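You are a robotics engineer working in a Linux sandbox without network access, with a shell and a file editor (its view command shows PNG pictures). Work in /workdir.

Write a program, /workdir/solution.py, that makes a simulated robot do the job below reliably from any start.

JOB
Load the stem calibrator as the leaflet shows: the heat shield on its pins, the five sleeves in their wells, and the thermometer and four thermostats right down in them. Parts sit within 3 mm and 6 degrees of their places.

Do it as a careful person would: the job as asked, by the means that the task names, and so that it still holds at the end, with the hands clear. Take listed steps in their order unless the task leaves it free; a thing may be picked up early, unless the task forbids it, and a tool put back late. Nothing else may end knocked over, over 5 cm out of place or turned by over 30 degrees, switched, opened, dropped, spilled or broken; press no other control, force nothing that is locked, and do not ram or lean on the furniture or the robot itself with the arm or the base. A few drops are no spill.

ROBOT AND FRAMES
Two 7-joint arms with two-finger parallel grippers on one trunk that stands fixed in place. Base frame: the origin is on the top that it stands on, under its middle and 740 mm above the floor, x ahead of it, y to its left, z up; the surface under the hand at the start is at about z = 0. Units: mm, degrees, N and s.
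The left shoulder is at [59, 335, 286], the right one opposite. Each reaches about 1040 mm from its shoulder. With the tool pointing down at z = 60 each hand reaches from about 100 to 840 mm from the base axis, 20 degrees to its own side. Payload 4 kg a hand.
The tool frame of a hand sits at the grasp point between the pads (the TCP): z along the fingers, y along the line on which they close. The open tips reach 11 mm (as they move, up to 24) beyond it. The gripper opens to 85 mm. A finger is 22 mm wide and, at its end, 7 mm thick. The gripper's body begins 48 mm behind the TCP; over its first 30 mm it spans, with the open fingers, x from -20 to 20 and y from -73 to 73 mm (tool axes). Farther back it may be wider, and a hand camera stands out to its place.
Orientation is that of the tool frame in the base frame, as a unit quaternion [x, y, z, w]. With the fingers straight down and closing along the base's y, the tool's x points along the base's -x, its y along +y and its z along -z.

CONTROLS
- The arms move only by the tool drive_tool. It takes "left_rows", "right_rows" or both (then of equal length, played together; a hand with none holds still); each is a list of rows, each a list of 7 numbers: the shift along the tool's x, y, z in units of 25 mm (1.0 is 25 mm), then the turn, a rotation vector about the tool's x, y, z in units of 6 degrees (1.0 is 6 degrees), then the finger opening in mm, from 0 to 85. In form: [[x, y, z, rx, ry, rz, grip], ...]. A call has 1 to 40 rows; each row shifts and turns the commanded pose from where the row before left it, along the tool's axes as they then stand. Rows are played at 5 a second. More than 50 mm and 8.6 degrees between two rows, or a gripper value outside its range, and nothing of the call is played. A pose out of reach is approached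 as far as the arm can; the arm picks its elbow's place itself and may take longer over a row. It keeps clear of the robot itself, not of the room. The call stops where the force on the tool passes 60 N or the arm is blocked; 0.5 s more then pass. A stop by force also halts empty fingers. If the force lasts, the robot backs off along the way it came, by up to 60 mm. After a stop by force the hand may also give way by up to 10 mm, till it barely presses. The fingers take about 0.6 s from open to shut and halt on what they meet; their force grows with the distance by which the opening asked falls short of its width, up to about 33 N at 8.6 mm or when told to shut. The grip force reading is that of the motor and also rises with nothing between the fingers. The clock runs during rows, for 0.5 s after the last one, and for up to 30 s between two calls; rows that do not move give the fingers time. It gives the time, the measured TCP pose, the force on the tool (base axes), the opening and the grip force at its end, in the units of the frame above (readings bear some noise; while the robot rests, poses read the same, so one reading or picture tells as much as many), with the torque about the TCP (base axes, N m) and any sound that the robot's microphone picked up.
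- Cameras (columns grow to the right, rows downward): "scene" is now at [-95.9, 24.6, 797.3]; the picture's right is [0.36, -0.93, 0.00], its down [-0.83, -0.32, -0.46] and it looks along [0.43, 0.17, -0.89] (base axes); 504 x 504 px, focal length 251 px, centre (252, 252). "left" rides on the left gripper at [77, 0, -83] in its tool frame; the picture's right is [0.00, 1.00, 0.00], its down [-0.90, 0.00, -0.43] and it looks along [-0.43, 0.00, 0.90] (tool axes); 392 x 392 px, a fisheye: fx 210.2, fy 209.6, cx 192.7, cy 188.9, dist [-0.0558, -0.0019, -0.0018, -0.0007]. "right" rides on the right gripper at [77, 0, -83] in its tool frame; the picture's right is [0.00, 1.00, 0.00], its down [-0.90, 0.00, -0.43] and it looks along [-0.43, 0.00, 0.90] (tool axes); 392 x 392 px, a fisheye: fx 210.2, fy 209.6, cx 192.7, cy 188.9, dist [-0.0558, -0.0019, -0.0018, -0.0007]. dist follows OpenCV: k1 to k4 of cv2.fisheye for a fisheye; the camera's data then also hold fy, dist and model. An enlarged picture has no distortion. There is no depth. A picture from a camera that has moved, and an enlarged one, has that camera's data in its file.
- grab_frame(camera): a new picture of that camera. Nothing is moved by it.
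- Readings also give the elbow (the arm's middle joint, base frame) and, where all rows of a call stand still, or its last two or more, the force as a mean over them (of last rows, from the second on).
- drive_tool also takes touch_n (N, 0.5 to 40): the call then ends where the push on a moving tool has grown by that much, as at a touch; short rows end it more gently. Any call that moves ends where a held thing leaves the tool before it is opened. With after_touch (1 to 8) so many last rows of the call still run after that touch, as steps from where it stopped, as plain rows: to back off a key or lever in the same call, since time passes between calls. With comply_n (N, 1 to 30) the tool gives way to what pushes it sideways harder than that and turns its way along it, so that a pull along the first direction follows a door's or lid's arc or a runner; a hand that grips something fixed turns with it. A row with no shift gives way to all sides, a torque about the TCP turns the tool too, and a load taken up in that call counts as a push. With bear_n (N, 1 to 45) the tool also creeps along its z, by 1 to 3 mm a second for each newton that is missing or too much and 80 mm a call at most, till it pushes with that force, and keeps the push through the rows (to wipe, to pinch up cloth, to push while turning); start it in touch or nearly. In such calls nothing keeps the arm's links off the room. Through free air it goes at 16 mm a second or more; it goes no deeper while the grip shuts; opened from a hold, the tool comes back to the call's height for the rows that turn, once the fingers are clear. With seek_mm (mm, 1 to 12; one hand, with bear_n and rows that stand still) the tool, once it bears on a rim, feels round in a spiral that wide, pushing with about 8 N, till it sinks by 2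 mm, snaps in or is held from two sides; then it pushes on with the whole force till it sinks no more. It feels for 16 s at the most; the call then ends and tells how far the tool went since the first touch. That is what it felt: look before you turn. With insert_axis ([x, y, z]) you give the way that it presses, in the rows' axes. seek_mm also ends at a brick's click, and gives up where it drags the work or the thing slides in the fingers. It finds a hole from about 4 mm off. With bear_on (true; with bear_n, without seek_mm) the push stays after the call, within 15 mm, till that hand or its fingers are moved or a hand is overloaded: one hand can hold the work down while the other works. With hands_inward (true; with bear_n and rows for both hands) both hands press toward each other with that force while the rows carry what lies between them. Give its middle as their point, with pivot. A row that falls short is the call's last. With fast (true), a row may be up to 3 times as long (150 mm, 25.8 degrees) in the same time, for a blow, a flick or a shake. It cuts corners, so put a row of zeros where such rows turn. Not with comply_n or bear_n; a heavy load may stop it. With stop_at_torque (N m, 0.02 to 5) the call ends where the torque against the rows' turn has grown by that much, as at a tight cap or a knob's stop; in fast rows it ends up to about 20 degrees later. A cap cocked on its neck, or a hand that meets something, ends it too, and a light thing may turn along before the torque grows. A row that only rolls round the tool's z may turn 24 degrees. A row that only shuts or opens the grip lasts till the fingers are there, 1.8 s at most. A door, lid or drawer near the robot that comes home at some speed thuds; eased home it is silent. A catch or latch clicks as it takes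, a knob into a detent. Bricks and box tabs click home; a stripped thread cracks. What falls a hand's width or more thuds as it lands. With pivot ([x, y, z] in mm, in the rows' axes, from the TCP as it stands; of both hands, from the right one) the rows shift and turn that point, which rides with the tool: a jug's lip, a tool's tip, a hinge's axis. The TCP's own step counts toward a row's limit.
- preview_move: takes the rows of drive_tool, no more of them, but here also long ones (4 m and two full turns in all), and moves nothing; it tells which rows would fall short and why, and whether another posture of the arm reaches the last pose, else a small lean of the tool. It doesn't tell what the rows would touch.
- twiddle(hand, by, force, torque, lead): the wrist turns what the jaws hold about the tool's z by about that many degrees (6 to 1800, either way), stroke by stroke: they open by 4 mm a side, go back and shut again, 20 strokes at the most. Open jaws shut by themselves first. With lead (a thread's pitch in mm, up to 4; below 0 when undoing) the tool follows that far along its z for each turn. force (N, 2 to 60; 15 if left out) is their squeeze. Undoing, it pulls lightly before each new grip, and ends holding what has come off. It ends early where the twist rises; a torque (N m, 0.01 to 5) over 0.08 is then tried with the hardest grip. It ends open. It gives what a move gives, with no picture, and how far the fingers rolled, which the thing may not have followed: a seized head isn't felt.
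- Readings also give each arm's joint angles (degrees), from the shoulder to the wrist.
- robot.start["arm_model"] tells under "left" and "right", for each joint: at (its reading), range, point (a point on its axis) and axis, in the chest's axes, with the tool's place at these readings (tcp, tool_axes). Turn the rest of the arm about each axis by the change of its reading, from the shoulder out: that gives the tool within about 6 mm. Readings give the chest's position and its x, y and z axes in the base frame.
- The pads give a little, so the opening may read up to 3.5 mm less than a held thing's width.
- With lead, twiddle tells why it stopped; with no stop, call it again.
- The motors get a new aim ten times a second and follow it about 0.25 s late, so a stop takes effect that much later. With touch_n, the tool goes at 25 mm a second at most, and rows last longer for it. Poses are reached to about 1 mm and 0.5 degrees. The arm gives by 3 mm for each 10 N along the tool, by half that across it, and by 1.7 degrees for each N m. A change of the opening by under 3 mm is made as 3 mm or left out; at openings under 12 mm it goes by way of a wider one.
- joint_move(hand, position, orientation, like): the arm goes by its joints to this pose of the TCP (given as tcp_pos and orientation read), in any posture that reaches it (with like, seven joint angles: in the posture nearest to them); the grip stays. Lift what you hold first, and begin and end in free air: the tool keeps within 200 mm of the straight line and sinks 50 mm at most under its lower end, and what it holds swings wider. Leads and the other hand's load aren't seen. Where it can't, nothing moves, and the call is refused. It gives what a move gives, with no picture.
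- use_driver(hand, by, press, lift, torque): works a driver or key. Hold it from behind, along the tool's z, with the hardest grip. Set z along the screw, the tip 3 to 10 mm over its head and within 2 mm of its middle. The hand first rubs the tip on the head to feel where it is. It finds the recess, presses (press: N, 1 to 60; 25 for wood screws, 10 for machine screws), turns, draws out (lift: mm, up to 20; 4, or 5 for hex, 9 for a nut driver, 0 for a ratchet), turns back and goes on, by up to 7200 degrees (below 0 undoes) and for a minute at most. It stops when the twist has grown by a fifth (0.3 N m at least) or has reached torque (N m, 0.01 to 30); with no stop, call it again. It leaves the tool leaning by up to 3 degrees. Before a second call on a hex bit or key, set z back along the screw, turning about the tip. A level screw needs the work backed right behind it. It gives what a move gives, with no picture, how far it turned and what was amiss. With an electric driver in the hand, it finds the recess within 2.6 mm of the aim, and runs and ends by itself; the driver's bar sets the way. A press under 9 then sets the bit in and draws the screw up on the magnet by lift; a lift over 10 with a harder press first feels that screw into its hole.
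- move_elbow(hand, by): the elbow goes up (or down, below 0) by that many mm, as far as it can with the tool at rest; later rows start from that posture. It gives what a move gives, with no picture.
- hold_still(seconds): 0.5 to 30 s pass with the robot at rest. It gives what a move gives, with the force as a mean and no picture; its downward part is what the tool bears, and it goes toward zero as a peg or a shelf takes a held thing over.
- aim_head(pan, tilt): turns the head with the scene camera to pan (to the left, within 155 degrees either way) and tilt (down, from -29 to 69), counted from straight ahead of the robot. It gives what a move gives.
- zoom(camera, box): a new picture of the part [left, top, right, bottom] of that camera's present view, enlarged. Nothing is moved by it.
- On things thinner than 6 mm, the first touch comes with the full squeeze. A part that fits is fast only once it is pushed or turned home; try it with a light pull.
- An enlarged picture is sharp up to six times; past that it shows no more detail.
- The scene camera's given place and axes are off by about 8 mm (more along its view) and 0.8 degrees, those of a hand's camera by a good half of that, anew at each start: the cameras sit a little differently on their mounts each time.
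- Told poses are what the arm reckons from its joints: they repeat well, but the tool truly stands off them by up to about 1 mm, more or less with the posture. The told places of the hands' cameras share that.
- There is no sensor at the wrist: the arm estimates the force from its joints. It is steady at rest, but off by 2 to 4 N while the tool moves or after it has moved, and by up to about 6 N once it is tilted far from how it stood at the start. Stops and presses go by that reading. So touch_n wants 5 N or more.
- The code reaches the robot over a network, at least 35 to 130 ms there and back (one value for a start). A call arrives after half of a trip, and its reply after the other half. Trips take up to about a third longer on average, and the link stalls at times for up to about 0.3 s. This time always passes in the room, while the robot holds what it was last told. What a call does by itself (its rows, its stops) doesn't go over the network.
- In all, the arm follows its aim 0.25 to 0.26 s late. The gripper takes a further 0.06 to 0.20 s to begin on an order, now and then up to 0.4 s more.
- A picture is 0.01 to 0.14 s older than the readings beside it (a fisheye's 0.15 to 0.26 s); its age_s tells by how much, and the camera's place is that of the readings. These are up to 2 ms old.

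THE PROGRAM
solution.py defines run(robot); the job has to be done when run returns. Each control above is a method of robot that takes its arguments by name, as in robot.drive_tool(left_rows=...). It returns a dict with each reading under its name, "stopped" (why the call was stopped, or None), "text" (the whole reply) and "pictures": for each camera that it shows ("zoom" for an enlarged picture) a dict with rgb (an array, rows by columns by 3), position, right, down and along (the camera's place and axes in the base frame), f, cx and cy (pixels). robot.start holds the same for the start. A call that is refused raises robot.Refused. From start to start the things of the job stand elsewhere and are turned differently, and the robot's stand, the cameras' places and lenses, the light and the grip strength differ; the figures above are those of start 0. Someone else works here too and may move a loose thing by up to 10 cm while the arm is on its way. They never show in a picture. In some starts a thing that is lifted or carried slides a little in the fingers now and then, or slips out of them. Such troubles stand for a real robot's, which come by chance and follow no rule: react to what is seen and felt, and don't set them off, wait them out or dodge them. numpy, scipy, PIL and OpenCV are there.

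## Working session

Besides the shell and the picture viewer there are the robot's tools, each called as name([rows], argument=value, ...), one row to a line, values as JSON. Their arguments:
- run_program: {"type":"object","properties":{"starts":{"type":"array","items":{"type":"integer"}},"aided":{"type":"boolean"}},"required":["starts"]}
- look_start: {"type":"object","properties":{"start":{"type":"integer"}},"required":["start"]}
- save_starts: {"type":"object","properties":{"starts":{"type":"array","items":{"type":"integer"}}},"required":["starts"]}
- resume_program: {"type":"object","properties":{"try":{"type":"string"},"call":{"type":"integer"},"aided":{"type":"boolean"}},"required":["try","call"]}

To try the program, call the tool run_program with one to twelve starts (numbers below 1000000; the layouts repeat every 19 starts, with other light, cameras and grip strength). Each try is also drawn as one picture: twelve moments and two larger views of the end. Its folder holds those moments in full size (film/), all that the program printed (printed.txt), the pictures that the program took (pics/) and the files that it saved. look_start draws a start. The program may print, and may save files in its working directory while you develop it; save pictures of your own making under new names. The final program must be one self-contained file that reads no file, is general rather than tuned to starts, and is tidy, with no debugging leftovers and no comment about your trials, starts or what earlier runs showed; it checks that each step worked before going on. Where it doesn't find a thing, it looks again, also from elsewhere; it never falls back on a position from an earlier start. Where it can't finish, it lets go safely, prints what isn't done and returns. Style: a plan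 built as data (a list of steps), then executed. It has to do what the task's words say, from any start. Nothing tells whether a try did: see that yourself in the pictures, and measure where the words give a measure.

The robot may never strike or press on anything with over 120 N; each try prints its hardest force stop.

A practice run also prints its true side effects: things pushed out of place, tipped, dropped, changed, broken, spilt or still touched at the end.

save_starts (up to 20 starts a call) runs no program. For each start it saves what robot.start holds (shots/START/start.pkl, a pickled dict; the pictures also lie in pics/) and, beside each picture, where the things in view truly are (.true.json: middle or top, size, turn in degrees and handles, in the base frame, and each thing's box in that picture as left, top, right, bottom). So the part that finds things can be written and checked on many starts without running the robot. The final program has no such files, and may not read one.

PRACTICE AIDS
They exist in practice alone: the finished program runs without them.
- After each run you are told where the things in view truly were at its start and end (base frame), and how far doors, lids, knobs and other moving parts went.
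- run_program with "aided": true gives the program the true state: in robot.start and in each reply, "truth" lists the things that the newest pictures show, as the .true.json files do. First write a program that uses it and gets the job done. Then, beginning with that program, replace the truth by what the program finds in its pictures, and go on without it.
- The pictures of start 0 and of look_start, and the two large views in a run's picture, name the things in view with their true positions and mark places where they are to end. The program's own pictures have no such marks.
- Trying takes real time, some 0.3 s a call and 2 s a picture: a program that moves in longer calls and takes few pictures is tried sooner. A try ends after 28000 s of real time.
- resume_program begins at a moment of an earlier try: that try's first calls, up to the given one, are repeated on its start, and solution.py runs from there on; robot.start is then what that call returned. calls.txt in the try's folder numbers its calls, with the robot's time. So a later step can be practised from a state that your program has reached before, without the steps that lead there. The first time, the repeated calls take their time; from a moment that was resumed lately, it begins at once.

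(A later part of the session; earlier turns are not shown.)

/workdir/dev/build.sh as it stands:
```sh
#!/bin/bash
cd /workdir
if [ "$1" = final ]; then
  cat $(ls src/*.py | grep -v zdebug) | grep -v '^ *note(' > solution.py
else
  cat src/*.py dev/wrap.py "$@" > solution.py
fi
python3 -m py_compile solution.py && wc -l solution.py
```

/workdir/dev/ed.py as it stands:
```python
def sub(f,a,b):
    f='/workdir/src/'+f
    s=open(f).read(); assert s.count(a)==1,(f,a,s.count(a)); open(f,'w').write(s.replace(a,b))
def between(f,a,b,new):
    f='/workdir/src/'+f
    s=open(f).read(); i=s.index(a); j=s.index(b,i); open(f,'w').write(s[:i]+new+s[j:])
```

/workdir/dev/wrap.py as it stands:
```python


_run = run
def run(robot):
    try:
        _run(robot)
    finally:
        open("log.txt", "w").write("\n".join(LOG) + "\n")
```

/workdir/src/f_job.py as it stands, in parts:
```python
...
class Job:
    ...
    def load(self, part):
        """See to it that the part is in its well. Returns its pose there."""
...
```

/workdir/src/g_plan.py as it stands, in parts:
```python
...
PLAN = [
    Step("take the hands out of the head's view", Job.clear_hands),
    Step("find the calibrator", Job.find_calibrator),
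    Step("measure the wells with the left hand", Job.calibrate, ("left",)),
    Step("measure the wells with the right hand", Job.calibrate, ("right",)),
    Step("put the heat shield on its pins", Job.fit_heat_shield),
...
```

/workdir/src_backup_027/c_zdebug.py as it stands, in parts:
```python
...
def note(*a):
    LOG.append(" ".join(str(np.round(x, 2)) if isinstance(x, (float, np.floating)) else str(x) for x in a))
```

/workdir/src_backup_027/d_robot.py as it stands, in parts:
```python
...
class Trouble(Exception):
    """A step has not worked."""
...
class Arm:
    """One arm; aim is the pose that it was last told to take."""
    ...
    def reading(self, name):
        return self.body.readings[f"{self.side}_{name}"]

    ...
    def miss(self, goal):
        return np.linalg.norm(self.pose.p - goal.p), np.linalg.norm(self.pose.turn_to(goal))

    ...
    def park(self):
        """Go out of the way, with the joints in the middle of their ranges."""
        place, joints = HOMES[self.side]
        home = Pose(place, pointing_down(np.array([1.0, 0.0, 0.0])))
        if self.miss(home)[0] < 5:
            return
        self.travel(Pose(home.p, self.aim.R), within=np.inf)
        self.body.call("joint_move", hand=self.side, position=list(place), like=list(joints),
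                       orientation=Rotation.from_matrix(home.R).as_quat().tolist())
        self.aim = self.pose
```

View /workdir/runs/032_start103/film.png

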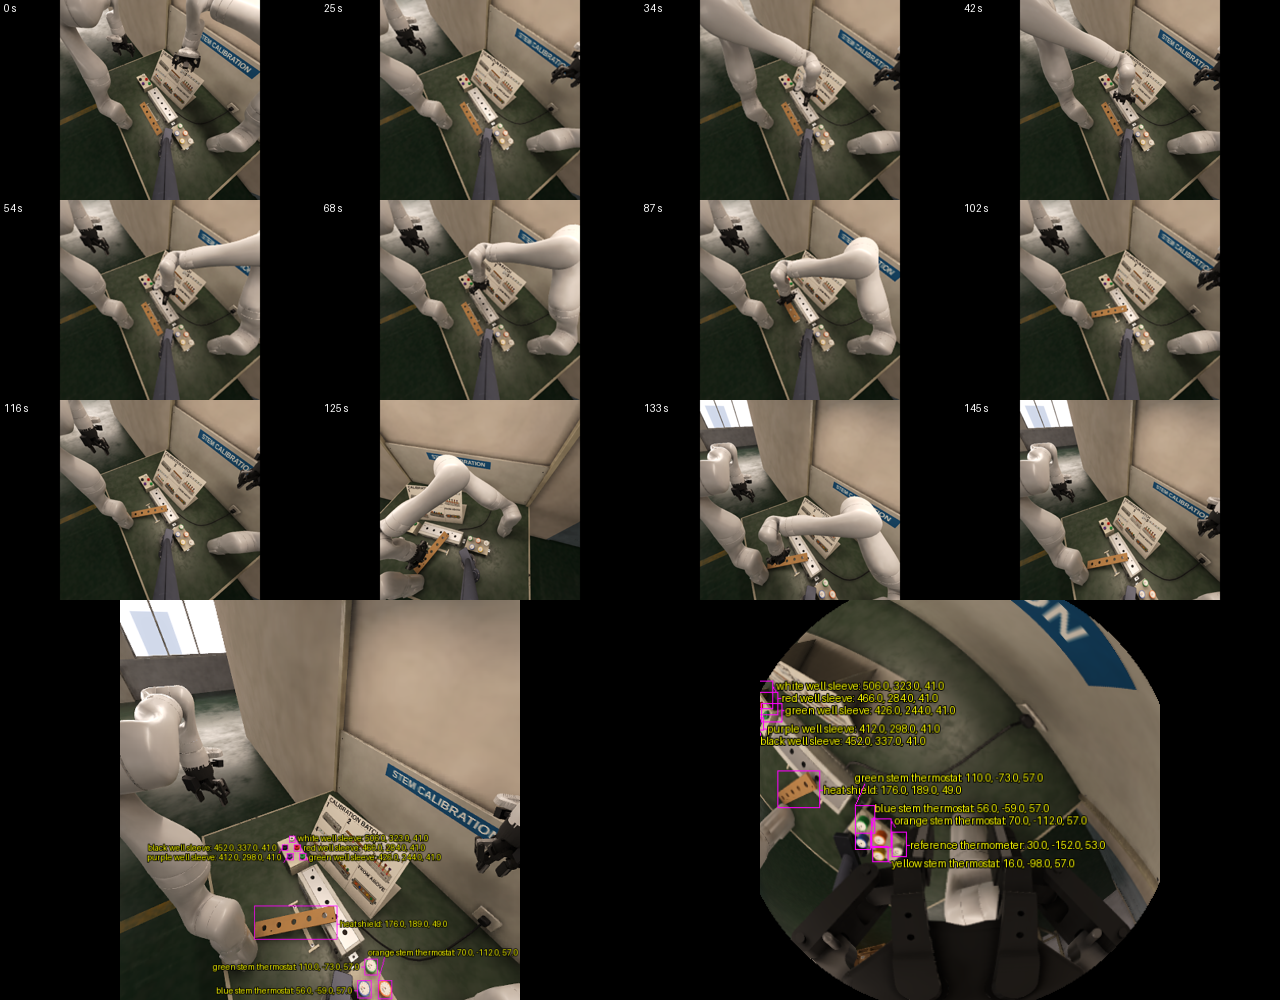

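```bash
cd /workdir && for f in runs/0[123]*/log.txt; do grep -v fit_shield $f | grep -B6 'TROUBLE the right arm was stopped\|TROUBLE the shield has slipped' | awk -v f=$f 'BEGIN{n=0} /^shield at/{at=$0} /^shield down/{n=0} /^held/{n++} /^TROUBLE the right arm was stopped|TROUBLE the shield has sl/{s=$0; sub(/\(right hand.*measured one/,"",s); print f, "held",n, s}'; done; echo; for f in runs/0[123]*/log.txt; do grep 'TROUBLE the left' $f | sed 's/(left hand.*measured one//' | sed "s|^|$f |"; done
```

```text
runs/024_start22/log.txt held 5 TROUBLE the right arm was stopped: stopped in row 4  [303.8 134.7 117.8]
runs/024_start22/log.txt held 0 TROUBLE the right arm was stopped: stopped in row 5  [293.7 136.3 138.8]
runs/024_start25/log.txt held 1 TROUBLE the right arm was stopped: stopped in row 5  [155.4 171.8  66. ]
runs/024_start25/log.txt held 2 TROUBLE the right arm was stopped: stopped in row 6  [207.2 201.8  66.3]
runs/024_start26/log.txt held 2 TROUBLE the right arm was stopped: stopped in row 4  [195.3 196.   65.3]
runs/027_start102/log.txt held 2 TROUBLE the right arm was stopped: stopped in row 5  [228.2 222.4  56.7]
runs/027_start109/log.txt held 3 TROUBLE the right arm was stopped: stopped in row 7  [208.8 201.6 139.8]
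runs/028_start103/log.txt held 2 TROUBLE the right arm was stopped: stopped in row 6  [209.6 202.3  68.7]
runs/028_start104/log.txt held 0 TROUBLE the right arm was stopped: stopped in row 3  [209.2 199.9  43.4]
runs/031_start103/log.txt held 1 TROUBLE the right arm was stopped: stopped in row 22  [262.3  91.1 141.5]
runs/032_start103/log.txt held 4 TROUBLE the right arm was stopped: stopped in row 16  [244.9 129.1 139.4]

runs/017_start2/log.txt TROUBLE the left arm does not reach [259.  91. 222.] [256.9  96.1 206.1]
runs/024_start22/log.txt TROUBLE the left arm was stopped: stopped in row 4  [108.5 -72.3 155.2]
runs/024_start25/log.txt TROUBLE the left arm was stopped: stopped in row 5  [411.3 297.4 140.5]
runs/024_start30/log.txt TROUBLE the left arm was stopped: stopped in row 5  [426.1 244.  141.1]
runs/024_start30/log.txt TROUBLE the left arm was stopped: stopped in row 5  [426.  243.8 135.2]
runs/027_start104/log.txt TROUBLE the left arm was stopped: stopped in row 5  [466.7 283.3 140.5]
runs/027_start108/log.txt TROUBLE the left arm was stopped: stopped in row 5  [465.6 284.4 138.2]
runs/027_start108/log.txt TROUBLE the left arm was stopped: stopped in row 5  [ 16.8 -98.3 164.2]
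runs/027_start109/log.txt TROUBLE the left arm was stopped: stopped in row 5  [107.9 -73.2 164.6]
runs/028_start104/log.txt TROUBLE the left arm was stopped: stopped in row 5  [  32.2 -153.6  162.7]
runs/030_start103/log.txt TROUBLE the left arm was stopped: stopped in row 5  [449.8 336.6 142.9]
```

```bash
cd /workdir && for f in runs/02[2-9]*/log.txt runs/03*/log.txt; do grep '^held' $f | tr -d '[]' | awk -v f=$f '($4<-1.8||$4>1.8||$2>2.2||$2<-2.2){print f, NR, $0}'; done; echo; for f in runs/02[2-9]*/log.txt runs/03*/log.txt; do grep '^in hand' $f | sed 's/.*\(sleeve\|stat\|meter\) \[/[/' | tr -d '[]' | awk -v f=$f '($3<-2||$3>2||$5>3||$5<-3){print f, NR, $0}'; done; ls -d runs/02[2-9]* runs/03* | wc -l; grep -h 'shield down' runs/02[4-9]*/log.txt runs/03*/log.txt | tr -d '[]' | awk '{print $5}' | sort -n | tr '\n' ' '; grep -h 'shield grasp' runs/02[4-9]*/log.txt | sort | cut -c1-22 | uniq -c
```

```text
runs/023_start15/log.txt 5 held  4.27 -2.7   2.92 -10.55  -1.04   1.55
runs/023_start15/log.txt 6 held -3.09  2.78 -2.23  9.85  0.17 -1.24
runs/023_start18/log.txt 4 held 2.97 1.62 5.46  2.59  2.82 -1.03
runs/023_start18/log.txt 5 held -2.99 -2.18 -5.71 -2.17 -3.04  0.98
runs/025_start17/log.txt 2 held -0.09  0.17 -5.14 -0.11  0.03  0.  
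runs/026_start9/log.txt 1 held  0.07 -0.15  2.07 -0.14  0.17  0.09
runs/026_start9/log.txt 4 held -0.06  0.28 -5.01 -0.09 -4.17 -0.11
runs/027_start102/log.txt 6 held -0.38 -0.11 -5.42  1.58 -0.04 -0.07
runs/032_start107/log.txt 14 held 24.93  0.29  0.12  0.36 -0.12 -0.03

runs/024_start33/log.txt 4  0.37 -0.45 -2.37  0.28  0.84 -0.   0.82
52
-1.52 -1.39 -1.26 -1.18 -1.1 -1. -0.98 -0.82 -0.81 -0.8 -0.78 -0.73 -0.71 -0.71 -0.7 -0.66 -0.64 -0.6 -0.59 -0.59 -0.56 -0.49 -0.48 -0.47 -0.43 -0.42 -0.39 -0.38 -0.36 -0.34 -0.3 -0.28 -0.23 -0.18 -0.18 -0.13 -0.11 -0.08 -0.05 -0.04 -0. 0.03 0.04 0.05 0.07 0.11 0.12 0.13 0.15 0.15 0.18 0.18 0.22 0.25 0.25 0.3 0.33 0.35 0.36 0.38 0.39 0.41 0.43 0.53 0.53 0.53 0.59 0.62 0.72 0.85 1.06 4.57       1 shield grasp -10 -30 0
      1 shield grasp -4 0 0.0
      2 shield grasp -4 120 0.
      1 shield grasp -7 60 0.6
      1 shield grasp 0 -30 1.8
      2 shield grasp 0 -90 0.0
     21 shield grasp 0 0 0.0
      1 shield grasp 0 0 0.05
      1 shield grasp 0 0 0.98
      1 shield grasp 0 0 1.19
      1 shield grasp 0 0 1.69
      1 shield grasp 0 0 1.71
      1 shield grasp 0 0 1.72
      1 shield grasp 0 0 1.77
      1 shield grasp 0 0 1.87
      1 shield grasp 0 0 2.0
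      1 shield grasp 0 0 2.11
      4 shield grasp 0 120 0.0
      4 shield grasp 0 30 0.0
      1 shield grasp 0 60 1.28
      1 shield grasp 0 60 1.68
      1 shield grasp 0 60 2.21
      1 shield grasp 0 90 0.73
      1 shield grasp 0 90 1.83
      1 shield grasp 4 0 0.99
```

```bash
cd /workdir && python3 - <<'EOF'
exec(open('dev/ed.py').read())
sub('d_robot.py','''                       orientation=Rotation.from_matrix(home.R).as_quat().tolist())
        self.aim = self.pose
''','''                       orientation=Rotation.from_matrix(home.R).as_quat().tolist())
        self.aim = self.pose
        if self.miss(home)[0] > 50:
            raise Trouble(f"the {self.side} arm does not get out of the way")
''')
EOF
dev/build.sh
```

```text
1188 solution.py
```

run_program(starts=[200,201,202,203,204,205,206,207,208,209,210,211])

```text
start 200: the program ran to its end; ended at 453 s after 314 calls; force stops 0; side effects: none; picture: runs/033_start200/film.png
truly, at the start (base frame, mm): heat shield middle [173.0, 174.0, 14.0], turned -138.0 degrees; green well sleeve middle [462.0, 279.0, 41.0], turned -135.0 degrees; white well sleeve middle [541.0, 359.0, 41.0], turned -135.0 degrees; red well sleeve middle [501.0, 319.0, 41.0], turned -135.0 degrees; black well sleeve middle [487.0, 373.0, 41.0], turned -135.0 degrees; purple well sleeve middle [448.0, 333.0, 41.0], turned -135.0 degrees; reference thermometer middle [66.0, -117.0, 53.0], turned -135.0 degrees; orange stem thermostat middle [105.0, -77.0, 57.0], turned -135.0 degrees; yellow stem thermostat middle [52.0, -63.0, 57.0], turned -135.0 degrees; blue stem thermostat middle [91.0, -23.0, 57.0], turned -135.0 degrees; green stem thermostat middle [145.0, -37.0, 57.0], turned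 -135.0 degrees; calibrator leaflet middle [527.0, -58.0, 133.0], turned -146.0 degrees
truly, at the end (base frame, mm): heat shield middle [297.0, 128.0, 76.0], turned -135.0 degrees; green well sleeve middle [337.0, 167.0, 57.0], turned -135.0 degrees; white well sleeve middle [377.0, 207.0, 57.0], turned -124.0 degrees; red well sleeve middle [257.0, 88.0, 57.0], turned -127.0 degrees; black well sleeve middle [296.0, 127.0, 57.0], turned -135.0 degrees; purple well sleeve middle [218.0, 48.0, 57.0], turned -133.0 degrees; reference thermometer middle [296.0, 127.0, 70.0], turned -136.0 degrees; orange stem thermostat middle [377.0, 207.0, 74.0], turned -136.0 degrees; yellow stem thermostat middle [257.0, 87.0, 74.0], turned -136.0 degrees; blue stem thermostat middle [336.0, 167.0, 74.0], turned -135.0 degrees; green stem thermostat middle [218.0, 47.0, 74.0], turned -136.0 degrees
The calibrator is loaded.

start 201: the program ran to its end; ended at 506 s after 360 calls; force stops 0; side effects: none; picture: runs/033_start201/film.png
truly, at the start (base frame, mm): heat shield middle [199.0, 219.0, 12.0], turned -144.0 degrees; green well sleeve middle [426.0, 244.0, 41.0], turned -135.0 degrees; white well sleeve middle [506.0, 323.0, 41.0], turned -135.0 degrees; red well sleeve middle [466.0, 284.0, 41.0], turned -135.0 degrees; black well sleeve middle [452.0, 337.0, 41.0], turned -135.0 degrees; purple well sleeve middle [412.0, 298.0, 41.0], turned -135.0 degrees; reference thermometer middle [30.0, -152.0, 53.0], turned -135.0 degrees; orange stem thermostat middle [70.0, -112.0, 57.0], turned -135.0 degrees; yellow stem thermostat middle [16.0, -98.0, 57.0], turned -135.0 degrees; blue stem thermostat middle [56.0, -59.0, 57.0], turned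 -135.0 degrees; green stem thermostat middle [110.0, -73.0, 57.0], turned -135.0 degrees; calibrator leaflet middle [465.0, 16.0, 133.0], turned -134.0 degrees
truly, at the end (base frame, mm): heat shield middle [262.0, 92.0, 76.0], turned -135.0 degrees; green well sleeve middle [302.0, 132.0, 57.0], turned -134.0 degrees; white well sleeve middle [341.0, 172.0, 57.0], turned -137.0 degrees; red well sleeve middle [222.0, 53.0, 57.0], turned -135.0 degrees; black well sleeve middle [262.0, 92.0, 57.0], turned -139.0 degrees; purple well sleeve middle [182.0, 12.0, 57.0], turned -134.0 degrees; reference thermometer middle [262.0, 92.0, 70.0], turned -136.0 degrees; orange stem thermostat middle [341.0, 172.0, 74.0], turned -135.0 degrees; yellow stem thermostat middle [222.0, 53.0, 74.0], turned -136.0 degrees; blue stem thermostat middle [302.0, 132.0, 74.0], turned -135.0 degrees; green stem thermostat middle [182.0, 13.0, 74.0], turned -136.0 degrees
will look again: the shield is not where it was
will look again: the right arm was stopped: stopped in row 9 (right hand): the held thing left the tool; the commanded pose is now the measured one
The calibrator is loaded.

start 202: the program ran to its end; ended at 434 s after 310 calls; force stops 0; side effects: none; picture: runs/033_start202/film.png
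truly, at the start (base frame, mm): heat shield middle [204.0, 213.0, 12.0], turned -150.0 degrees; green well sleeve middle [426.0, 244.0, 41.0], turned -135.0 degrees; white well sleeve middle [506.0, 323.0, 41.0], turned -135.0 degrees; red well sleeve middle [466.0, 284.0, 41.0], turned -135.0 degrees; black well sleeve middle [452.0, 337.0, 41.0], turned -135.0 degrees; purple well sleeve middle [412.0, 298.0, 41.0], turned -135.0 degrees; reference thermometer middle [30.0, -152.0, 53.0], turned -135.0 degrees; orange stem thermostat middle [70.0, -112.0, 57.0], turned -135.0 degrees; yellow stem thermostat middle [16.0, -98.0, 57.0], turned -135.0 degrees; blue stem thermostat middle [56.0, -59.0, 57.0], turned -135.0 degrees; green stem thermostat middle [110.0, -73.0, 57.0], turned -135.0 degrees; calibrator leaflet middle [459.0, -78.0, 133.0], turned -130.0 degrees
truly, at the end (base frame, mm): heat shield middle [262.0, 93.0, 76.0], turned -135.0 degrees; green well sleeve middle [301.0, 131.0, 57.0], turned -140.0 degrees; white well sleeve middle [341.0, 172.0, 57.0], turned -144.0 degrees; red well sleeve middle [223.0, 52.0, 57.0], turned -133.0 degrees; black well sleeve middle [262.0, 92.0, 57.0], turned -140.0 degrees; purple well sleeve middle [183.0, 12.0, 57.0], turned -134.0 degrees; reference thermometer middle [262.0, 92.0, 70.0], turned -137.0 degrees; orange stem thermostat middle [341.0, 172.0, 74.0], turned -135.0 degrees; yellow stem thermostat middle [223.0, 52.0, 74.0], turned -136.0 degrees; blue stem thermostat middle [301.0, 131.0, 74.0], turned -136.0 degrees; green stem thermostat middle [183.0, 12.0, 74.0], turned -136.0 degrees; calibrator leaflet middle [459.0, -78.0, 133.0], turned -130.0 degrees
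The calibrator is loaded.

start 203: the program ran to its end; ended at 438 s after 303 calls; force stops 0; side effects: none; picture: runs/033_start203/film.png
truly, at the start (base frame, mm): heat shield middle [147.0, 152.0, 14.0], turned -127.0 degrees; green well sleeve middle [426.0, 244.0, 41.0], turned -135.0 degrees; white well sleeve middle [506.0, 323.0, 41.0], turned -135.0 degrees; red well sleeve middle [466.0, 284.0, 41.0], turned -135.0 degrees; black well sleeve middle [452.0, 337.0, 41.0], turned -135.0 degrees; purple well sleeve middle [412.0, 298.0, 41.0], turned -135.0 degrees; reference thermometer middle [30.0, -152.0, 53.0], turned -135.0 degrees; orange stem thermostat middle [70.0, -112.0, 57.0], turned -135.0 degrees; yellow stem thermostat middle [16.0, -98.0, 57.0], turned -135.0 degrees; blue stem thermostat middle [56.0, -59.0, 57.0], turned -135.0 degrees; green stem thermostat middle [110.0, -73.0, 57.0], turned -135.0 degrees; calibrator leaflet middle [491.0, 25.0, 133.0], turned -125.0 degrees
truly, at the end (base frame, mm): heat shield middle [262.0, 92.0, 76.0], turned -135.0 degrees; green well sleeve middle [302.0, 131.0, 57.0], turned -129.0 degrees; white well sleeve middle [341.0, 171.0, 57.0], turned -135.0 degrees; red well sleeve middle [222.0, 53.0, 57.0], turned -147.0 degrees; black well sleeve middle [262.0, 91.0, 57.0], turned -128.0 degrees; purple well sleeve middle [183.0, 13.0, 57.0], turned -141.0 degrees; reference thermometer middle [262.0, 91.0, 70.0], turned -136.0 degrees; orange stem thermostat middle [342.0, 171.0, 74.0], turned -136.0 degrees; yellow stem thermostat middle [223.0, 53.0, 74.0], turned -135.0 degrees; blue stem thermostat middle [302.0, 131.0, 74.0], turned -134.0 degrees; green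 stem thermostat middle [183.0, 13.0, 74.0], turned -136.0 degrees
will look again: the left arm was stopped: stopped in row 5 (left hand): the held thing left the tool; the commanded pose is now the measured one
The calibrator is loaded.

start 204: the program ran to its end; ended at 480 s after 323 calls; force stops 0; side effects: none; picture: runs/033_start204/film.png
truly, at the start (base frame, mm): heat shield middle [202.0, 218.0, 12.0], turned -157.0 degrees; green well sleeve middle [426.0, 244.0, 41.0], turned -135.0 degrees; white well sleeve middle [506.0, 323.0, 41.0], turned -135.0 degrees; red well sleeve middle [466.0, 284.0, 41.0], turned -135.0 degrees; black well sleeve middle [452.0, 337.0, 41.0], turned -135.0 degrees; purple well sleeve middle [412.0, 298.0, 41.0], turned -135.0 degrees; reference thermometer middle [30.0, -152.0, 53.0], turned -135.0 degrees; orange stem thermostat middle [70.0, -112.0, 57.0], turned -135.0 degrees; yellow stem thermostat middle [16.0, -98.0, 57.0], turned -135.0 degrees; blue stem thermostat middle [56.0, -59.0, 57.0], turned -135.0 degrees; green stem thermostat middle [110.0, -73.0, 57.0], turned -135.0 degrees; calibrator leaflet middle [429.0, -81.0, 133.0], turned -123.0 degrees
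truly, at the end (base frame, mm): heat shield middle [262.0, 92.0, 76.0], turned -135.0 degrees; green well sleeve middle [301.0, 131.0, 57.0], turned -135.0 degrees; white well sleeve middle [341.0, 172.0, 57.0], turned -134.0 degrees; red well sleeve middle [222.0, 53.0, 57.0], turned -135.0 degrees; black well sleeve middle [262.0, 92.0, 57.0], turned -135.0 degrees; purple well sleeve middle [182.0, 13.0, 57.0], turned -135.0 degrees; reference thermometer middle [262.0, 92.0, 70.0], turned -134.0 degrees; orange stem thermostat middle [341.0, 172.0, 74.0], turned -134.0 degrees; yellow stem thermostat middle [222.0, 53.0, 74.0], turned -136.0 degrees; blue stem thermostat middle [302.0, 131.0, 74.0], turned -134.0 degrees; green stem thermostat middle [182.0, 13.0, 74.0], turned -135.0 degrees; calibrator leaflet middle [429.0, -81.0, 133.0], turned -123.0 degrees
The calibrator is loaded.

start 205: the program ran to its end; ended at 482 s after 322 calls; force stops 0; side effects: none; picture: runs/033_start205/film.png
truly, at the start (base frame, mm): heat shield middle [186.0, 164.0, 14.0], turned -130.0 degrees; green well sleeve middle [426.0, 244.0, 41.0], turned -135.0 degrees; white well sleeve middle [506.0, 323.0, 41.0], turned -135.0 degrees; red well sleeve middle [466.0, 284.0, 41.0], turned -135.0 degrees; black well sleeve middle [452.0, 337.0, 41.0], turned -135.0 degrees; purple well sleeve middle [412.0, 298.0, 41.0], turned -135.0 degrees; reference thermometer middle [30.0, -152.0, 53.0], turned -135.0 degrees; orange stem thermostat middle [70.0, -112.0, 57.0], turned -135.0 degrees; yellow stem thermostat middle [16.0, -98.0, 57.0], turned -135.0 degrees; blue stem thermostat middle [56.0, -59.0, 57.0], turned -135.0 degrees; green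 stem thermostat middle [110.0, -73.0, 57.0], turned -135.0 degrees; calibrator leaflet middle [510.0, -71.0, 133.0], turned -137.0 degrees
truly, at the end (base frame, mm): heat shield middle [262.0, 92.0, 76.0], turned -135.0 degrees; green well sleeve middle [302.0, 132.0, 57.0], turned -135.0 degrees; white well sleeve middle [341.0, 171.0, 57.0], turned -135.0 degrees; red well sleeve middle [222.0, 52.0, 57.0], turned -135.0 degrees; black well sleeve middle [262.0, 92.0, 57.0], turned -133.0 degrees; purple well sleeve middle [183.0, 13.0, 57.0], turned -137.0 degrees; reference thermometer middle [262.0, 93.0, 70.0], turned -136.0 degrees; orange stem thermostat middle [342.0, 171.0, 74.0], turned -135.0 degrees; yellow stem thermostat middle [223.0, 53.0, 74.0], turned -135.0 degrees; blue stem thermostat middle [301.0, 132.0, 74.0], turned -135.0 degrees; green stem thermostat middle [183.0, 13.0, 74.0], turned -135.0 degrees; calibrator leaflet middle [510.0, -71.0, 133.0], turned -137.0 degrees
will look again: the left arm was stopped: stopped in row 4 (left hand): the held thing left the tool; the commanded pose is now the measured one
The calibrator is loaded.

start 206: the program ran to its end; ended at 483 s after 338 calls; force stops 0; side effects: none; picture: runs/033_start206/film.png
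truly, at the start (base frame, mm): heat shield middle [203.0, 211.0, 12.0], turned -149.0 degrees; green well sleeve middle [426.0, 244.0, 41.0], turned -135.0 degrees; white well sleeve middle [506.0, 323.0, 41.0], turned -135.0 degrees; red well sleeve middle [466.0, 284.0, 41.0], turned -135.0 degrees; black well sleeve middle [452.0, 337.0, 41.0], turned -135.0 degrees; purple well sleeve middle [412.0, 298.0, 41.0], turned -135.0 degrees; reference thermometer middle [30.0, -152.0, 53.0], turned -135.0 degrees; orange stem thermostat middle [70.0, -112.0, 57.0], turned -135.0 degrees; yellow stem thermostat middle [16.0, -98.0, 57.0], turned -135.0 degrees; blue stem thermostat middle [56.0, -59.0, 57.0], turned -135.0 degrees; green stem thermostat middle [110.0, -73.0, 57.0], turned -135.0 degrees; calibrator leaflet middle [466.0, -93.0, 133.0], turned -126.0 degrees
truly, at the end (base frame, mm): heat shield middle [262.0, 92.0, 76.0], turned -135.0 degrees; green well sleeve middle [302.0, 132.0, 57.0], turned -135.0 degrees; white well sleeve middle [341.0, 172.0, 57.0], turned -135.0 degrees; red well sleeve middle [222.0, 53.0, 57.0], turned -135.0 degrees; black well sleeve middle [262.0, 92.0, 57.0], turned -134.0 degrees; purple well sleeve middle [182.0, 13.0, 57.0], turned -136.0 degrees; reference thermometer middle [262.0, 92.0, 70.0], turned -136.0 degrees; orange stem thermostat middle [341.0, 172.0, 74.0], turned -136.0 degrees; yellow stem thermostat middle [222.0, 53.0, 74.0], turned -135.0 degrees; blue stem thermostat middle [302.0, 132.0, 74.0], turned -136.0 degrees; green stem thermostat middle [182.0, 14.0, 74.0], turned -135.0 degrees; calibrator leaflet middle [466.0, -93.0, 133.0], turned -126.0 degrees
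will look again: the shield is not where it was
The calibrator is loaded.

start 207: the program ran to its end; ended at 501 s after 338 calls; force stops 0; side effects: none; picture: runs/033_start207/film.png
truly, at the start (base frame, mm): heat shield middle [231.0, 222.0, 14.0], turned -142.0 degrees; green well sleeve middle [426.0, 244.0, 41.0], turned -135.0 degrees; white well sleeve middle [506.0, 323.0, 41.0], turned -135.0 degrees; red well sleeve middle [466.0, 284.0, 41.0], turned -135.0 degrees; black well sleeve middle [452.0, 337.0, 41.0], turned -135.0 degrees; purple well sleeve middle [412.0, 298.0, 41.0], turned -135.0 degrees; reference thermometer middle [30.0, -152.0, 53.0], turned -135.0 degrees; orange stem thermostat middle [70.0, -112.0, 57.0], turned -135.0 degrees; yellow stem thermostat middle [16.0, -98.0, 57.0], turned -135.0 degrees; blue stem thermostat middle [56.0, -59.0, 57.0], turned -135.0 degrees; green stem thermostat middle [110.0, -73.0, 57.0], turned -135.0 degrees; calibrator leaflet middle [531.0, 3.0, 133.0], turned -128.0 degrees
truly, at the end (base frame, mm): heat shield middle [262.0, 92.0, 76.0], turned -135.0 degrees; green well sleeve middle [301.0, 132.0, 57.0], turned -143.0 degrees; white well sleeve middle [341.0, 171.0, 57.0], turned -134.0 degrees; red well sleeve middle [223.0, 52.0, 57.0], turned -135.0 degrees; black well sleeve middle [261.0, 92.0, 57.0], turned -135.0 degrees; purple well sleeve middle [183.0, 13.0, 57.0], turned -147.0 degrees; reference thermometer middle [261.0, 92.0, 70.0], turned -133.0 degrees; orange stem thermostat middle [341.0, 172.0, 74.0], turned -135.0 degrees; yellow stem thermostat middle [223.0, 52.0, 74.0], turned -135.0 degrees; blue stem thermostat middle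 [301.0, 132.0, 74.0], turned -136.0 degrees; green stem thermostat middle [183.0, 13.0, 74.0], turned -136.0 degrees
will look again: the left arm was stopped: stopped in row 6 (left hand): the held thing left the tool; the commanded pose is now the measured one
will look again: the left arm was stopped: stopped in row 4 (left hand): the held thing left the tool; the commanded pose is now the measured one
The calibrator is loaded.

start 208: the program ran to its end; ended at 500 s after 360 calls; force stops 0; side effects: none; picture: runs/033_start208/film.png
truly, at the start (base frame, mm): heat shield middle [159.0, 197.0, 10.0], turned -154.0 degrees; green well sleeve middle [426.0, 244.0, 41.0], turned -135.0 degrees; white well sleeve middle [506.0, 323.0, 41.0], turned -135.0 degrees; red well sleeve middle [466.0, 284.0, 41.0], turned -135.0 degrees; black well sleeve middle [452.0, 337.0, 41.0], turned -135.0 degrees; purple well sleeve middle [412.0, 298.0, 41.0], turned -135.0 degrees; reference thermometer middle [30.0, -152.0, 53.0], turned -135.0 degrees; orange stem thermostat middle [70.0, -112.0, 57.0], turned -135.0 degrees; yellow stem thermostat middle [16.0, -98.0, 57.0], turned -135.0 degrees; blue stem thermostat middle [56.0, -59.0, 57.0], turned -135.0 degrees; green stem thermostat middle [110.0, -73.0, 57.0], turned -135.0 degrees; calibrator leaflet middle [511.0, -30.0, 133.0], turned -119.0 degrees
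truly, at the end (base frame, mm): heat shield middle [262.0, 92.0, 76.0], turned -135.0 degrees; green well sleeve middle [301.0, 132.0, 57.0], turned -135.0 degrees; white well sleeve middle [341.0, 171.0, 57.0], turned -123.0 degrees; red well sleeve middle [222.0, 52.0, 57.0], turned -136.0 degrees; black well sleeve middle [262.0, 92.0, 57.0], turned -127.0 degrees; purple well sleeve middle [183.0, 13.0, 57.0], turned -129.0 degrees; reference thermometer middle [262.0, 92.0, 70.0], turned -133.0 degrees; orange stem thermostat middle [342.0, 171.0, 74.0], turned -134.0 degrees; yellow stem thermostat middle [221.0, 52.0, 74.0], turned -135.0 degrees; blue stem thermostat middle [301.0, 132.0, 74.0], turned -134.0 degrees; green stem thermostat middle [183.0, 13.0, 74.0], turned -134.0 degrees
will look again: the left arm was stopped: stopped in row 5 (left hand): the held thing left the tool; the commanded pose is now the measured one
will look again: the left arm was stopped: stopped in row 4 (left hand): the held thing left the tool; the commanded pose is now the measured one
The calibrator is loaded.

start 209: the program ran to its end; ended at 433 s after 306 calls; force stops 0; side effects: none; picture: runs/033_start209/film.png
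truly, at the start (base frame, mm): heat shield middle [179.0, 147.0, 14.0], turned -131.0 degrees; green well sleeve middle [462.0, 279.0, 41.0], turned -135.0 degrees; white well sleeve middle [541.0, 359.0, 41.0], turned -135.0 degrees; red well sleeve middle [501.0, 319.0, 41.0], turned -135.0 degrees; black well sleeve middle [487.0, 373.0, 41.0], turned -135.0 degrees; purple well sleeve middle [448.0, 333.0, 41.0], turned -135.0 degrees; reference thermometer middle [66.0, -117.0, 53.0], turned -135.0 degrees; orange stem thermostat middle [105.0, -77.0, 57.0], turned -135.0 degrees; yellow stem thermostat middle [52.0, -63.0, 57.0], turned -135.0 degrees; blue stem thermostat middle [91.0, -23.0, 57.0], turned -135.0 degrees; green stem thermostat middle [145.0, -37.0, 57.0], turned -135.0 degrees; calibrator leaflet middle [504.0, -33.0, 133.0], turned -131.0 degrees
truly, at the end (base frame, mm): heat shield middle [297.0, 127.0, 76.0], turned -135.0 degrees; green well sleeve middle [336.0, 167.0, 57.0], turned -135.0 degrees; white well sleeve middle [376.0, 207.0, 57.0], turned -137.0 degrees; red well sleeve middle [257.0, 88.0, 57.0], turned -134.0 degrees; black well sleeve middle [297.0, 127.0, 57.0], turned -135.0 degrees; purple well sleeve middle [218.0, 48.0, 57.0], turned -137.0 degrees; reference thermometer middle [297.0, 127.0, 70.0], turned -135.0 degrees; orange stem thermostat middle [376.0, 207.0, 74.0], turned -135.0 degrees; yellow stem thermostat middle [257.0, 89.0, 74.0], turned -136.0 degrees; blue stem thermostat middle [337.0, 167.0, 74.0], turned -135.0 degrees; green stem thermostat middle [218.0, 49.0, 74.0], turned -135.0 degrees
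The calibrator is loaded.

start 210: the program ran to its end; ended at 440 s after 309 calls; force stops 0; side effects: none; picture: runs/033_start210/film.png
truly, at the start (base frame, mm): heat shield middle [158.0, 147.0, 14.0], turned -133.0 degrees; green well sleeve middle [426.0, 244.0, 41.0], turned -135.0 degrees; white well sleeve middle [506.0, 323.0, 41.0], turned -135.0 degrees; red well sleeve middle [466.0, 284.0, 41.0], turned -135.0 degrees; black well sleeve middle [452.0, 337.0, 41.0], turned -135.0 degrees; purple well sleeve middle [412.0, 298.0, 41.0], turned -135.0 degrees; reference thermometer middle [30.0, -152.0, 53.0], turned -135.0 degrees; orange stem thermostat middle [70.0, -112.0, 57.0], turned -135.0 degrees; yellow stem thermostat middle [16.0, -98.0, 57.0], turned -135.0 degrees; blue stem thermostat middle [56.0, -59.0, 57.0], turned -135.0 degrees; green stem thermostat middle [110.0, -73.0, 57.0], turned -135.0 degrees; calibrator leaflet middle [423.0, -88.0, 133.0], turned -118.0 degrees
truly, at the end (base frame, mm): heat shield middle [262.0, 92.0, 76.0], turned -135.0 degrees; green well sleeve middle [301.0, 132.0, 57.0], turned -135.0 degrees; white well sleeve middle [341.0, 171.0, 57.0], turned -135.0 degrees; red well sleeve middle [222.0, 53.0, 57.0], turned -136.0 degrees; black well sleeve middle [262.0, 91.0, 57.0], turned -130.0 degrees; purple well sleeve middle [182.0, 13.0, 57.0], turned -135.0 degrees; reference thermometer middle [262.0, 91.0, 70.0], turned -133.0 degrees; orange stem thermostat middle [341.0, 171.0, 74.0], turned -135.0 degrees; yellow stem thermostat middle [222.0, 53.0, 74.0], turned -134.0 degrees; blue stem thermostat middle [301.0, 132.0, 74.0], turned -135.0 degrees; green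 stem thermostat middle [182.0, 13.0, 74.0], turned -134.0 degrees; calibrator leaflet middle [423.0, -88.0, 133.0], turned -118.0 degrees
The calibrator is loaded.

start 211: the program ran to its end; ended at 544 s after 355 calls; force stops 0; side effects: none; picture: runs/033_start211/film.png
truly, at the start (base frame, mm): heat shield middle [186.0, 218.0, 11.0], turned -147.0 degrees; green well sleeve middle [426.0, 244.0, 41.0], turned -135.0 degrees; white well sleeve middle [506.0, 323.0, 41.0], turned -135.0 degrees; red well sleeve middle [466.0, 284.0, 41.0], turned -135.0 degrees; black well sleeve middle [452.0, 337.0, 41.0], turned -135.0 degrees; purple well sleeve middle [412.0, 298.0, 41.0], turned -135.0 degrees; reference thermometer middle [30.0, -152.0, 53.0], turned -135.0 degrees; orange stem thermostat middle [70.0, -112.0, 57.0], turned -135.0 degrees; yellow stem thermostat middle [16.0, -98.0, 57.0], turned -135.0 degrees; blue stem thermostat middle [56.0, -59.0, 57.0], turned -135.0 degrees; green stem thermostat middle [110.0, -73.0, 57.0], turned -135.0 degrees; calibrator leaflet middle [519.0, 5.0, 133.0], turned -127.0 degrees
truly, at the end (base frame, mm): heat shield middle [262.0, 92.0, 76.0], turned -135.0 degrees; green well sleeve middle [301.0, 131.0, 57.0], turned -134.0 degrees; white well sleeve middle [341.0, 172.0, 57.0], turned -134.0 degrees; red well sleeve middle [223.0, 52.0, 57.0], turned -135.0 degrees; black well sleeve middle [261.0, 92.0, 57.0], turned -129.0 degrees; purple well sleeve middle [183.0, 12.0, 57.0], turned -135.0 degrees; reference thermometer middle [261.0, 92.0, 70.0], turned -135.0 degrees; orange stem thermostat middle [341.0, 172.0, 74.0], turned -135.0 degrees; yellow stem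 thermostat middle [223.0, 52.0, 74.0], turned -135.0 degrees; blue stem thermostat middle [301.0, 131.0, 74.0], turned -134.0 degrees; green stem thermostat middle [183.0, 12.0, 74.0], turned -135.0 degrees
will look again: the shield is not where it was
will look again: the left arm was stopped: stopped in row 5 (left hand): the held thing left the tool; the commanded pose is now the measured one
will look again: the left arm was stopped: stopped in row 4 (left hand): the held thing left the tool; the commanded pose is now the measured one
The calibrator is loaded.
```

```bash
cd /workdir && cat > dev/x8.py <<'EOF'


def _spin(arm, tag):
    reply = arm.body.robot.grab_frame(camera="left")
    t = reply["truth"]
    t = t["things"] if isinstance(t, dict) else t
    note("SPIN", tag, [(x["name"][:3], x.get("turn", x.get("turn_deg", x))) for x in t if "sleeve" in x["name"]], arm.reading("wrist_force"))

_fingers, _feel, _inhand = Arm.fingers, Arm.feel, Job.part_in_hand
def fingers(self, opening):
    if self.side == "left": _spin(self, f"before fingers {opening}")
    _fingers(self, opening)
    if self.side == "left": _spin(self, f"after fingers {opening}")
def inhand(self, part, held):
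    r = _inhand(self, part, held)
    _spin(self.left, "carried " + part.name)
    return r
Arm.fingers, Job.part_in_hand = fingers, inhand
PLAN[:] = PLAN[:12] + PLAN[-1:]
EOF
python3 -c "
import json;print(json.load(open('/workdir/shots/0/pics/000_scene.true.json'))['things'][1])"; dev/build.sh dev/x8.py
```

```text
{'name': 'green well sleeve', 'centre': [462.0, 279.0, 41.0], 'size': [26.0, 26.0, 72.0], 'yaw': -135.0, 'tilt': 0, 'foot_top_z': [5.0, 77.0], 'box': [240, 195, 248, 203]}
1207 solution.py
```

```bash
cd /workdir && sed -i 's/x.get("turn", x.get("turn_deg", x))/x["yaw"]/' dev/x8.py && dev/build.sh dev/x8.py
```

```text
1207 solution.py
```

run_program(starts=[203,208], aided=true)

```text
start 203: the program ran to its end; ended at 297 s after 214 calls; force stops 0; side effects: none; picture: runs/034_start203/film.png
truly, at the start (base frame, mm): heat shield middle [147.0, 152.0, 14.0], turned -127.0 degrees; green well sleeve middle [426.0, 244.0, 41.0], turned -135.0 degrees; white well sleeve middle [506.0, 323.0, 41.0], turned -135.0 degrees; red well sleeve middle [466.0, 284.0, 41.0], turned -135.0 degrees; black well sleeve middle [452.0, 337.0, 41.0], turned -135.0 degrees; purple well sleeve middle [412.0, 298.0, 41.0], turned -135.0 degrees; reference thermometer middle [30.0, -152.0, 53.0], turned -135.0 degrees; orange stem thermostat middle [70.0, -112.0, 57.0], turned -135.0 degrees; yellow stem thermostat middle [16.0, -98.0, 57.0], turned -135.0 degrees; blue stem thermostat middle [56.0, -59.0, 57.0], turned -135.0 degrees; green stem thermostat middle [110.0, -73.0, 57.0], turned -135.0 degrees; calibrator leaflet middle [491.0, 25.0, 133.0], turned -125.0 degrees
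truly, at the end (base frame, mm): heat shield middle [262.0, 92.0, 76.0], turned -135.0 degrees; green well sleeve middle [301.0, 132.0, 57.0], turned -129.0 degrees; white well sleeve middle [341.0, 171.0, 57.0], turned -135.0 degrees; red well sleeve middle [222.0, 53.0, 57.0], turned -146.0 degrees; black well sleeve middle [262.0, 92.0, 57.0], turned -135.0 degrees; purple well sleeve middle [182.0, 13.0, 57.0], turned -135.0 degrees; reference thermometer middle [30.0, -152.0, 53.0], turned -135.0 degrees; orange stem thermostat middle [70.0, -112.0, 57.0], turned -135.0 degrees; yellow stem thermostat middle [16.0, -98.0, 57.0], turned -135.0 degrees; blue stem thermostat middle [56.0, -59.0, 57.0], turned -135.0 degrees; green stem thermostat middle [110.0, -73.0, 57.0], turned -135.0 degrees
will look again: the red sleeve has slipped out of the left hand
The calibrator is loaded.

start 208: the program ran to its end; ended at 266 s after 194 calls; force stops 0; side effects: none; picture: runs/034_start208/film.png
truly, at the start (base frame, mm): heat shield middle [159.0, 197.0, 10.0], turned -154.0 degrees; green well sleeve middle [426.0, 244.0, 41.0], turned -135.0 degrees; white well sleeve middle [506.0, 323.0, 41.0], turned -135.0 degrees; red well sleeve middle [466.0, 284.0, 41.0], turned -135.0 degrees; black well sleeve middle [452.0, 337.0, 41.0], turned -135.0 degrees; purple well sleeve middle [412.0, 298.0, 41.0], turned -135.0 degrees; reference thermometer middle [30.0, -152.0, 53.0], turned -135.0 degrees; orange stem thermostat middle [70.0, -112.0, 57.0], turned -135.0 degrees; yellow stem thermostat middle [16.0, -98.0, 57.0], turned -135.0 degrees; blue stem thermostat middle [56.0, -59.0, 57.0], turned -135.0 degrees; green stem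 thermostat middle [110.0, -73.0, 57.0], turned -135.0 degrees; calibrator leaflet middle [511.0, -30.0, 133.0], turned -119.0 degrees
truly, at the end (base frame, mm): heat shield middle [262.0, 92.0, 76.0], turned -135.0 degrees; green well sleeve middle [301.0, 132.0, 57.0], turned -135.0 degrees; white well sleeve middle [341.0, 172.0, 57.0], turned -135.0 degrees; red well sleeve middle [222.0, 53.0, 57.0], turned -135.0 degrees; black well sleeve middle [262.0, 92.0, 57.0], turned -135.0 degrees; purple well sleeve middle [183.0, 13.0, 57.0], turned -142.0 degrees; reference thermometer middle [30.0, -152.0, 53.0], turned -135.0 degrees; orange stem thermostat middle [70.0, -112.0, 57.0], turned -135.0 degrees; yellow stem thermostat middle [16.0, -98.0, 57.0], turned -135.0 degrees; blue stem thermostat middle [56.0, -59.0, 57.0], turned -135.0 degrees; green stem thermostat middle [110.0, -73.0, 57.0], turned -135.0 degrees
The calibrator is loaded.
```

```bash
cd /workdir && for d in $(ls -d runs/* | tail -2); do echo $d; grep 'SPIN\|^in hand\|^down\|^standing\|TROUBLE' $d/log.txt | sed "s/[(')]//g; s/\.0//g" | cut -c1-170; done
```

```text
runs/034_start203
standing white sleeve [-2.78 -0.13 -0.  ] 0.48
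SPIN before fingers 10 [gre, -135, whi, -135, red, -135, bla, -135, pur, -135] [-0.4, 0.8, -0.6]
SPIN after fingers 10 [gre, -135, whi, -135, red, -135, bla, -135, pur, -135] [-0.1, 0.8, -0.5]
in hand white sleeve [ 0.88 -0.46 -0.39] [-07  0.81 -0.  ] 0.79
SPIN carried white sleeve [gre, -135, whi, -135, red, -135, bla, -135, pur, -135] [0.4, 1.2, -1.5]
down -0.28 [-0.1, 0.9, 0.7]
SPIN before fingers 40 [gre, -135, whi, -135, red, -135, pur, -135] [-0.1, 0.9, 0.7]
SPIN after fingers 40 [gre, -135, whi, -135, red, -135, pur, -135] [0.1, 0.7, 0.4]
standing white sleeve [-0.32 -0.58 -0.  ] 0.56
standing green sleeve [-1.53  1.    0.  ] 0.87
SPIN before fingers 10 [gre, -135, red, -135, bla, -135, pur, -135] [0, 0.8, -0.4]
SPIN after fingers 10 [gre, -135, red, -135, bla, -135, pur, -135] [0.5, 0.6, 1.2]
in hand green sleeve [-0.6   07 -1.41] [06 0.9  0.  ] 0.85
SPIN carried green sleeve [gre, -130, whi, -135, red, -135, bla, -135, pur, -135] [-0.3, 2, -1]
down -0.62 [-0.3, 0, -0.8]
SPIN before fingers 40 [gre, -129, whi, -135, pur, -135] [-0.3, 0, -0.8]
SPIN after fingers 40 [gre, -129, whi, -135, pur, -135] [0.3, 0.5, -0.7]
standing green sleeve [-09  0.57  0.  ] 0.93
standing black sleeve [-1.81  0.31 -0.  ] 0.93
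SPIN before fingers 10 [gre, -129, red, -135, bla, -135, pur, -135] [-0.1, 0.6, 0]
SPIN after fingers 10 [gre, -129, red, -135, bla, -135, pur, -135] [0.2, 0.3, 0.1]
in hand black sleeve [ 0.3  -0.51 -0.3 ] [ 0.16  0.76 -0.  ] 0.89
SPIN carried black sleeve [gre, -129, whi, -135, bla, -135, pur, -135] [-0.6, 1.3, -0.5]
down -0.1 [-0.4, 0.5, 0.2]
SPIN before fingers 40 [gre, -129, whi, -135, bla, -135, pur, -135] [-0.4, 0.5, 0.2]
SPIN after fingers 40 [gre, -129, whi, -135, bla, -135, pur, -135] [-0.3, 0.8, -0.6]
standing black sleeve [-0.28  0.51  0.  ] 0.96
standing red sleeve [-2.21  0.52 -0.  ] 0.91
SPIN before fingers 10 [gre, -129, red, -135, pur, -135] [0.5, 0.8, -0.5]
SPIN after fingers 10 [gre, -129, red, -135, pur, -135] [0.8, 0.8, 0]
in hand red sleeve [ 0.13  0.12 -22] [06 0.67 0.  ] 0.86
SPIN carried red sleeve [gre, -129, whi, -135, red, -142, bla, -135, pur, -135] [0.7, 1, -1.7]
TROUBLE the red sleeve has slipped out of the left hand [223.   53.5 118.4]
SPIN before fingers 10 [gre, -129, whi, -135, red, -146, bla, -135, pur, -135] [0.3, 1.9, -2.3]
SPIN after fingers 10 [gre, -129, whi, -135, red, -146, bla, -135, pur, -135] [0.2, 2, -2.2]
standing red sleeve [-0.16  0.33 -0.  ] 0.89
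standing purple sleeve [-1.51  09 -0.  ] 0.8
SPIN before fingers 10 [gre, -129, pur, -135] [-0.4, 1.6, -0.3]
SPIN after fingers 10 [gre, -129, pur, -135] [-0.3, 1.5, 0]
in hand purple sleeve [ 0.13  01 -0.55] [-0.11  0.94  0.  ] 0.86
SPIN carried purple sleeve [gre, -129, whi, -135, red, -146, bla, -135, pur, -135] [-0.4, 1.2, -1.8]
down -0.14 [0.5, 1.3, 0.3]
SPIN before fingers 40 [gre, -129, red, -146, bla, -135, pur, -135] [0.5, 1.3, 0.3]
SPIN after fingers 40 [gre, -129, red, -146, bla, -135, pur, -135] [0.3, 1.5, 0.1]
standing purple sleeve [-0.12  02 -0.  ] 0.81
runs/034_start208
standing white sleeve [-2.64 -85 -0.  ] 0.61
SPIN before fingers 10 [gre, -135, whi, -135, red, -135, bla, -135, pur, -135] [-0.7, -0.1, 0.2]
SPIN after fingers 10 [gre, -135, whi, -135, red, -135, bla, -135, pur, -135] [-0.4, -0.3, 0.7]
in hand white sleeve [ 0.97 -0.27 -0.39] [-0.25  0.47 -0.  ] 0.79
SPIN carried white sleeve [gre, -135, whi, -135, red, -135, bla, -135, pur, -135] [0.2, 1.5, -0.8]
down 0.21 [-0.6, 1.1, 0]
SPIN before fingers 40 [gre, -135, whi, -135, red, -135, bla, -135, pur, -135] [-0.6, 1.1, 0]
SPIN after fingers 40 [gre, -135, whi, -135, red, -135, bla, -135, pur, -135] [-1, 2.2, -0.1]
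standing white sleeve [-0.22 -0.21 -0.  ] 0.81
standing green sleeve [-25 -5.38 -0.  ] 0.91
SPIN before fingers 10 [gre, -135, whi, -135, red, -135, bla, -135, pur, -135] [-1.6, 2.4, -1.2]
SPIN after fingers 10 [gre, -135, whi, -135, red, -135, bla, -135, pur, -135] [-1.4, 2.5, -0.9]
in hand green sleeve [ 0.81 -0.23 -06] [-0.14  0.8  -0.  ] 0.92
SPIN carried green sleeve [gre, -135, whi, -135, red, -135, bla, -135, pur, -135] [0, 1, -1]
down 0.35 [-0.4, 2.4, -0.7]
SPIN before fingers 40 [gre, -135, whi, -135, red, -135, bla, -135, pur, -135] [-0.4, 2.4, -0.7]
SPIN after fingers 40 [gre, -135, whi, -135, red, -135, bla, -135, pur, -135] [0.5, 2.6, -1]
standing green sleeve [-0.15 -08 -0.  ] 0.98
standing black sleeve [-0.65 -6.78 -0.  ] 0.78
SPIN before fingers 10 [gre, -135, whi, -135, red, -135, bla, -135, pur, -135] [-1.9, 0.9, 1.3]
SPIN after fingers 10 [gre, -135, whi, -135, red, -135, bla, -135, pur, -135] [-2, 1.5, 1.2]
in hand black sleeve [-02 -0.85 -08] [-08  0.71  0.  ] 0.91
SPIN carried black sleeve [gre, -135, whi, -135, red, -135, bla, -135, pur, -135] [1.5, 1.6, -0.7]
down 02 [-1.4, 2.6, 0]
SPIN before fingers 40 [gre, -135, whi, -135, red, -135, bla, -135, pur, -135] [-1.4, 2.6, 0]
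SPIN after fingers 40 [gre, -135, whi, -135, red, -135, bla, -135, pur, -135] [-1, 2, -0.9]
standing black sleeve [-06 -0.82 -0.  ] 0.83
standing red sleeve [-2.27 -6.38 -0.  ] 0.72
SPIN before fingers 10 [gre, -135, whi, -135, red, -135, bla, -135, pur, -135] [0.3, 1.4, -0.8]
SPIN after fingers 10 [gre, -135, whi, -135, red, -135, bla, -135, pur, -135] [0.7, 1.2, -0.7]
in hand red sleeve [ 0.51 -0.45  0.24] [-0.24  0.66  0.  ] 0.88
SPIN carried red sleeve [gre, -135, whi, -135, red, -135, bla, -135, pur, -135] [-0.9, 0.1, -0.9]
down 0.65 [0.4, -0.9, 0.8]
SPIN before fingers 40 [gre, -135, whi, -135, red, -135, bla, -135, pur, -135] [0.4, -0.9, 0.8]
SPIN after fingers 40 [gre, -135, whi, -135, red, -135, bla, -135, pur, -135] [0.5, -0.2, 0.5]
standing red sleeve [-0.31 -0.15 -0.  ] 1
standing purple sleeve [-08 -5.47 -0.  ] 0.76
SPIN before fingers 10 [gre, -135, whi, -135, red, -135, bla, -135, pur, -135] [0.3, 0.9, 0.2]
SPIN after fingers 10 [gre, -135, whi, -135, red, -135, bla, -135, pur, -135] [0.6, 1.5, 0]
in hand purple sleeve [ 0.3  -0.58 -0.53] [-0.25  0.66  0.  ] 0.91
SPIN carried purple sleeve [gre, -135, whi, -135, red, -135, bla, -135, pur, -141] [0.4, 0.8, -0.2]
down 0.28 [0.2, 1.9, 0.7]
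SPIN before fingers 40 [gre, -135, whi, -135, red, -135, bla, -135, pur, -142] [0.2, 1.9, 0.7]
SPIN after fingers 40 [gre, -135, whi, -135, red, -135, bla, -135, pur, -142] [0.5, 1.5, 0.2]
standing purple sleeve [-02  0.14  0.  ] 0.98
```

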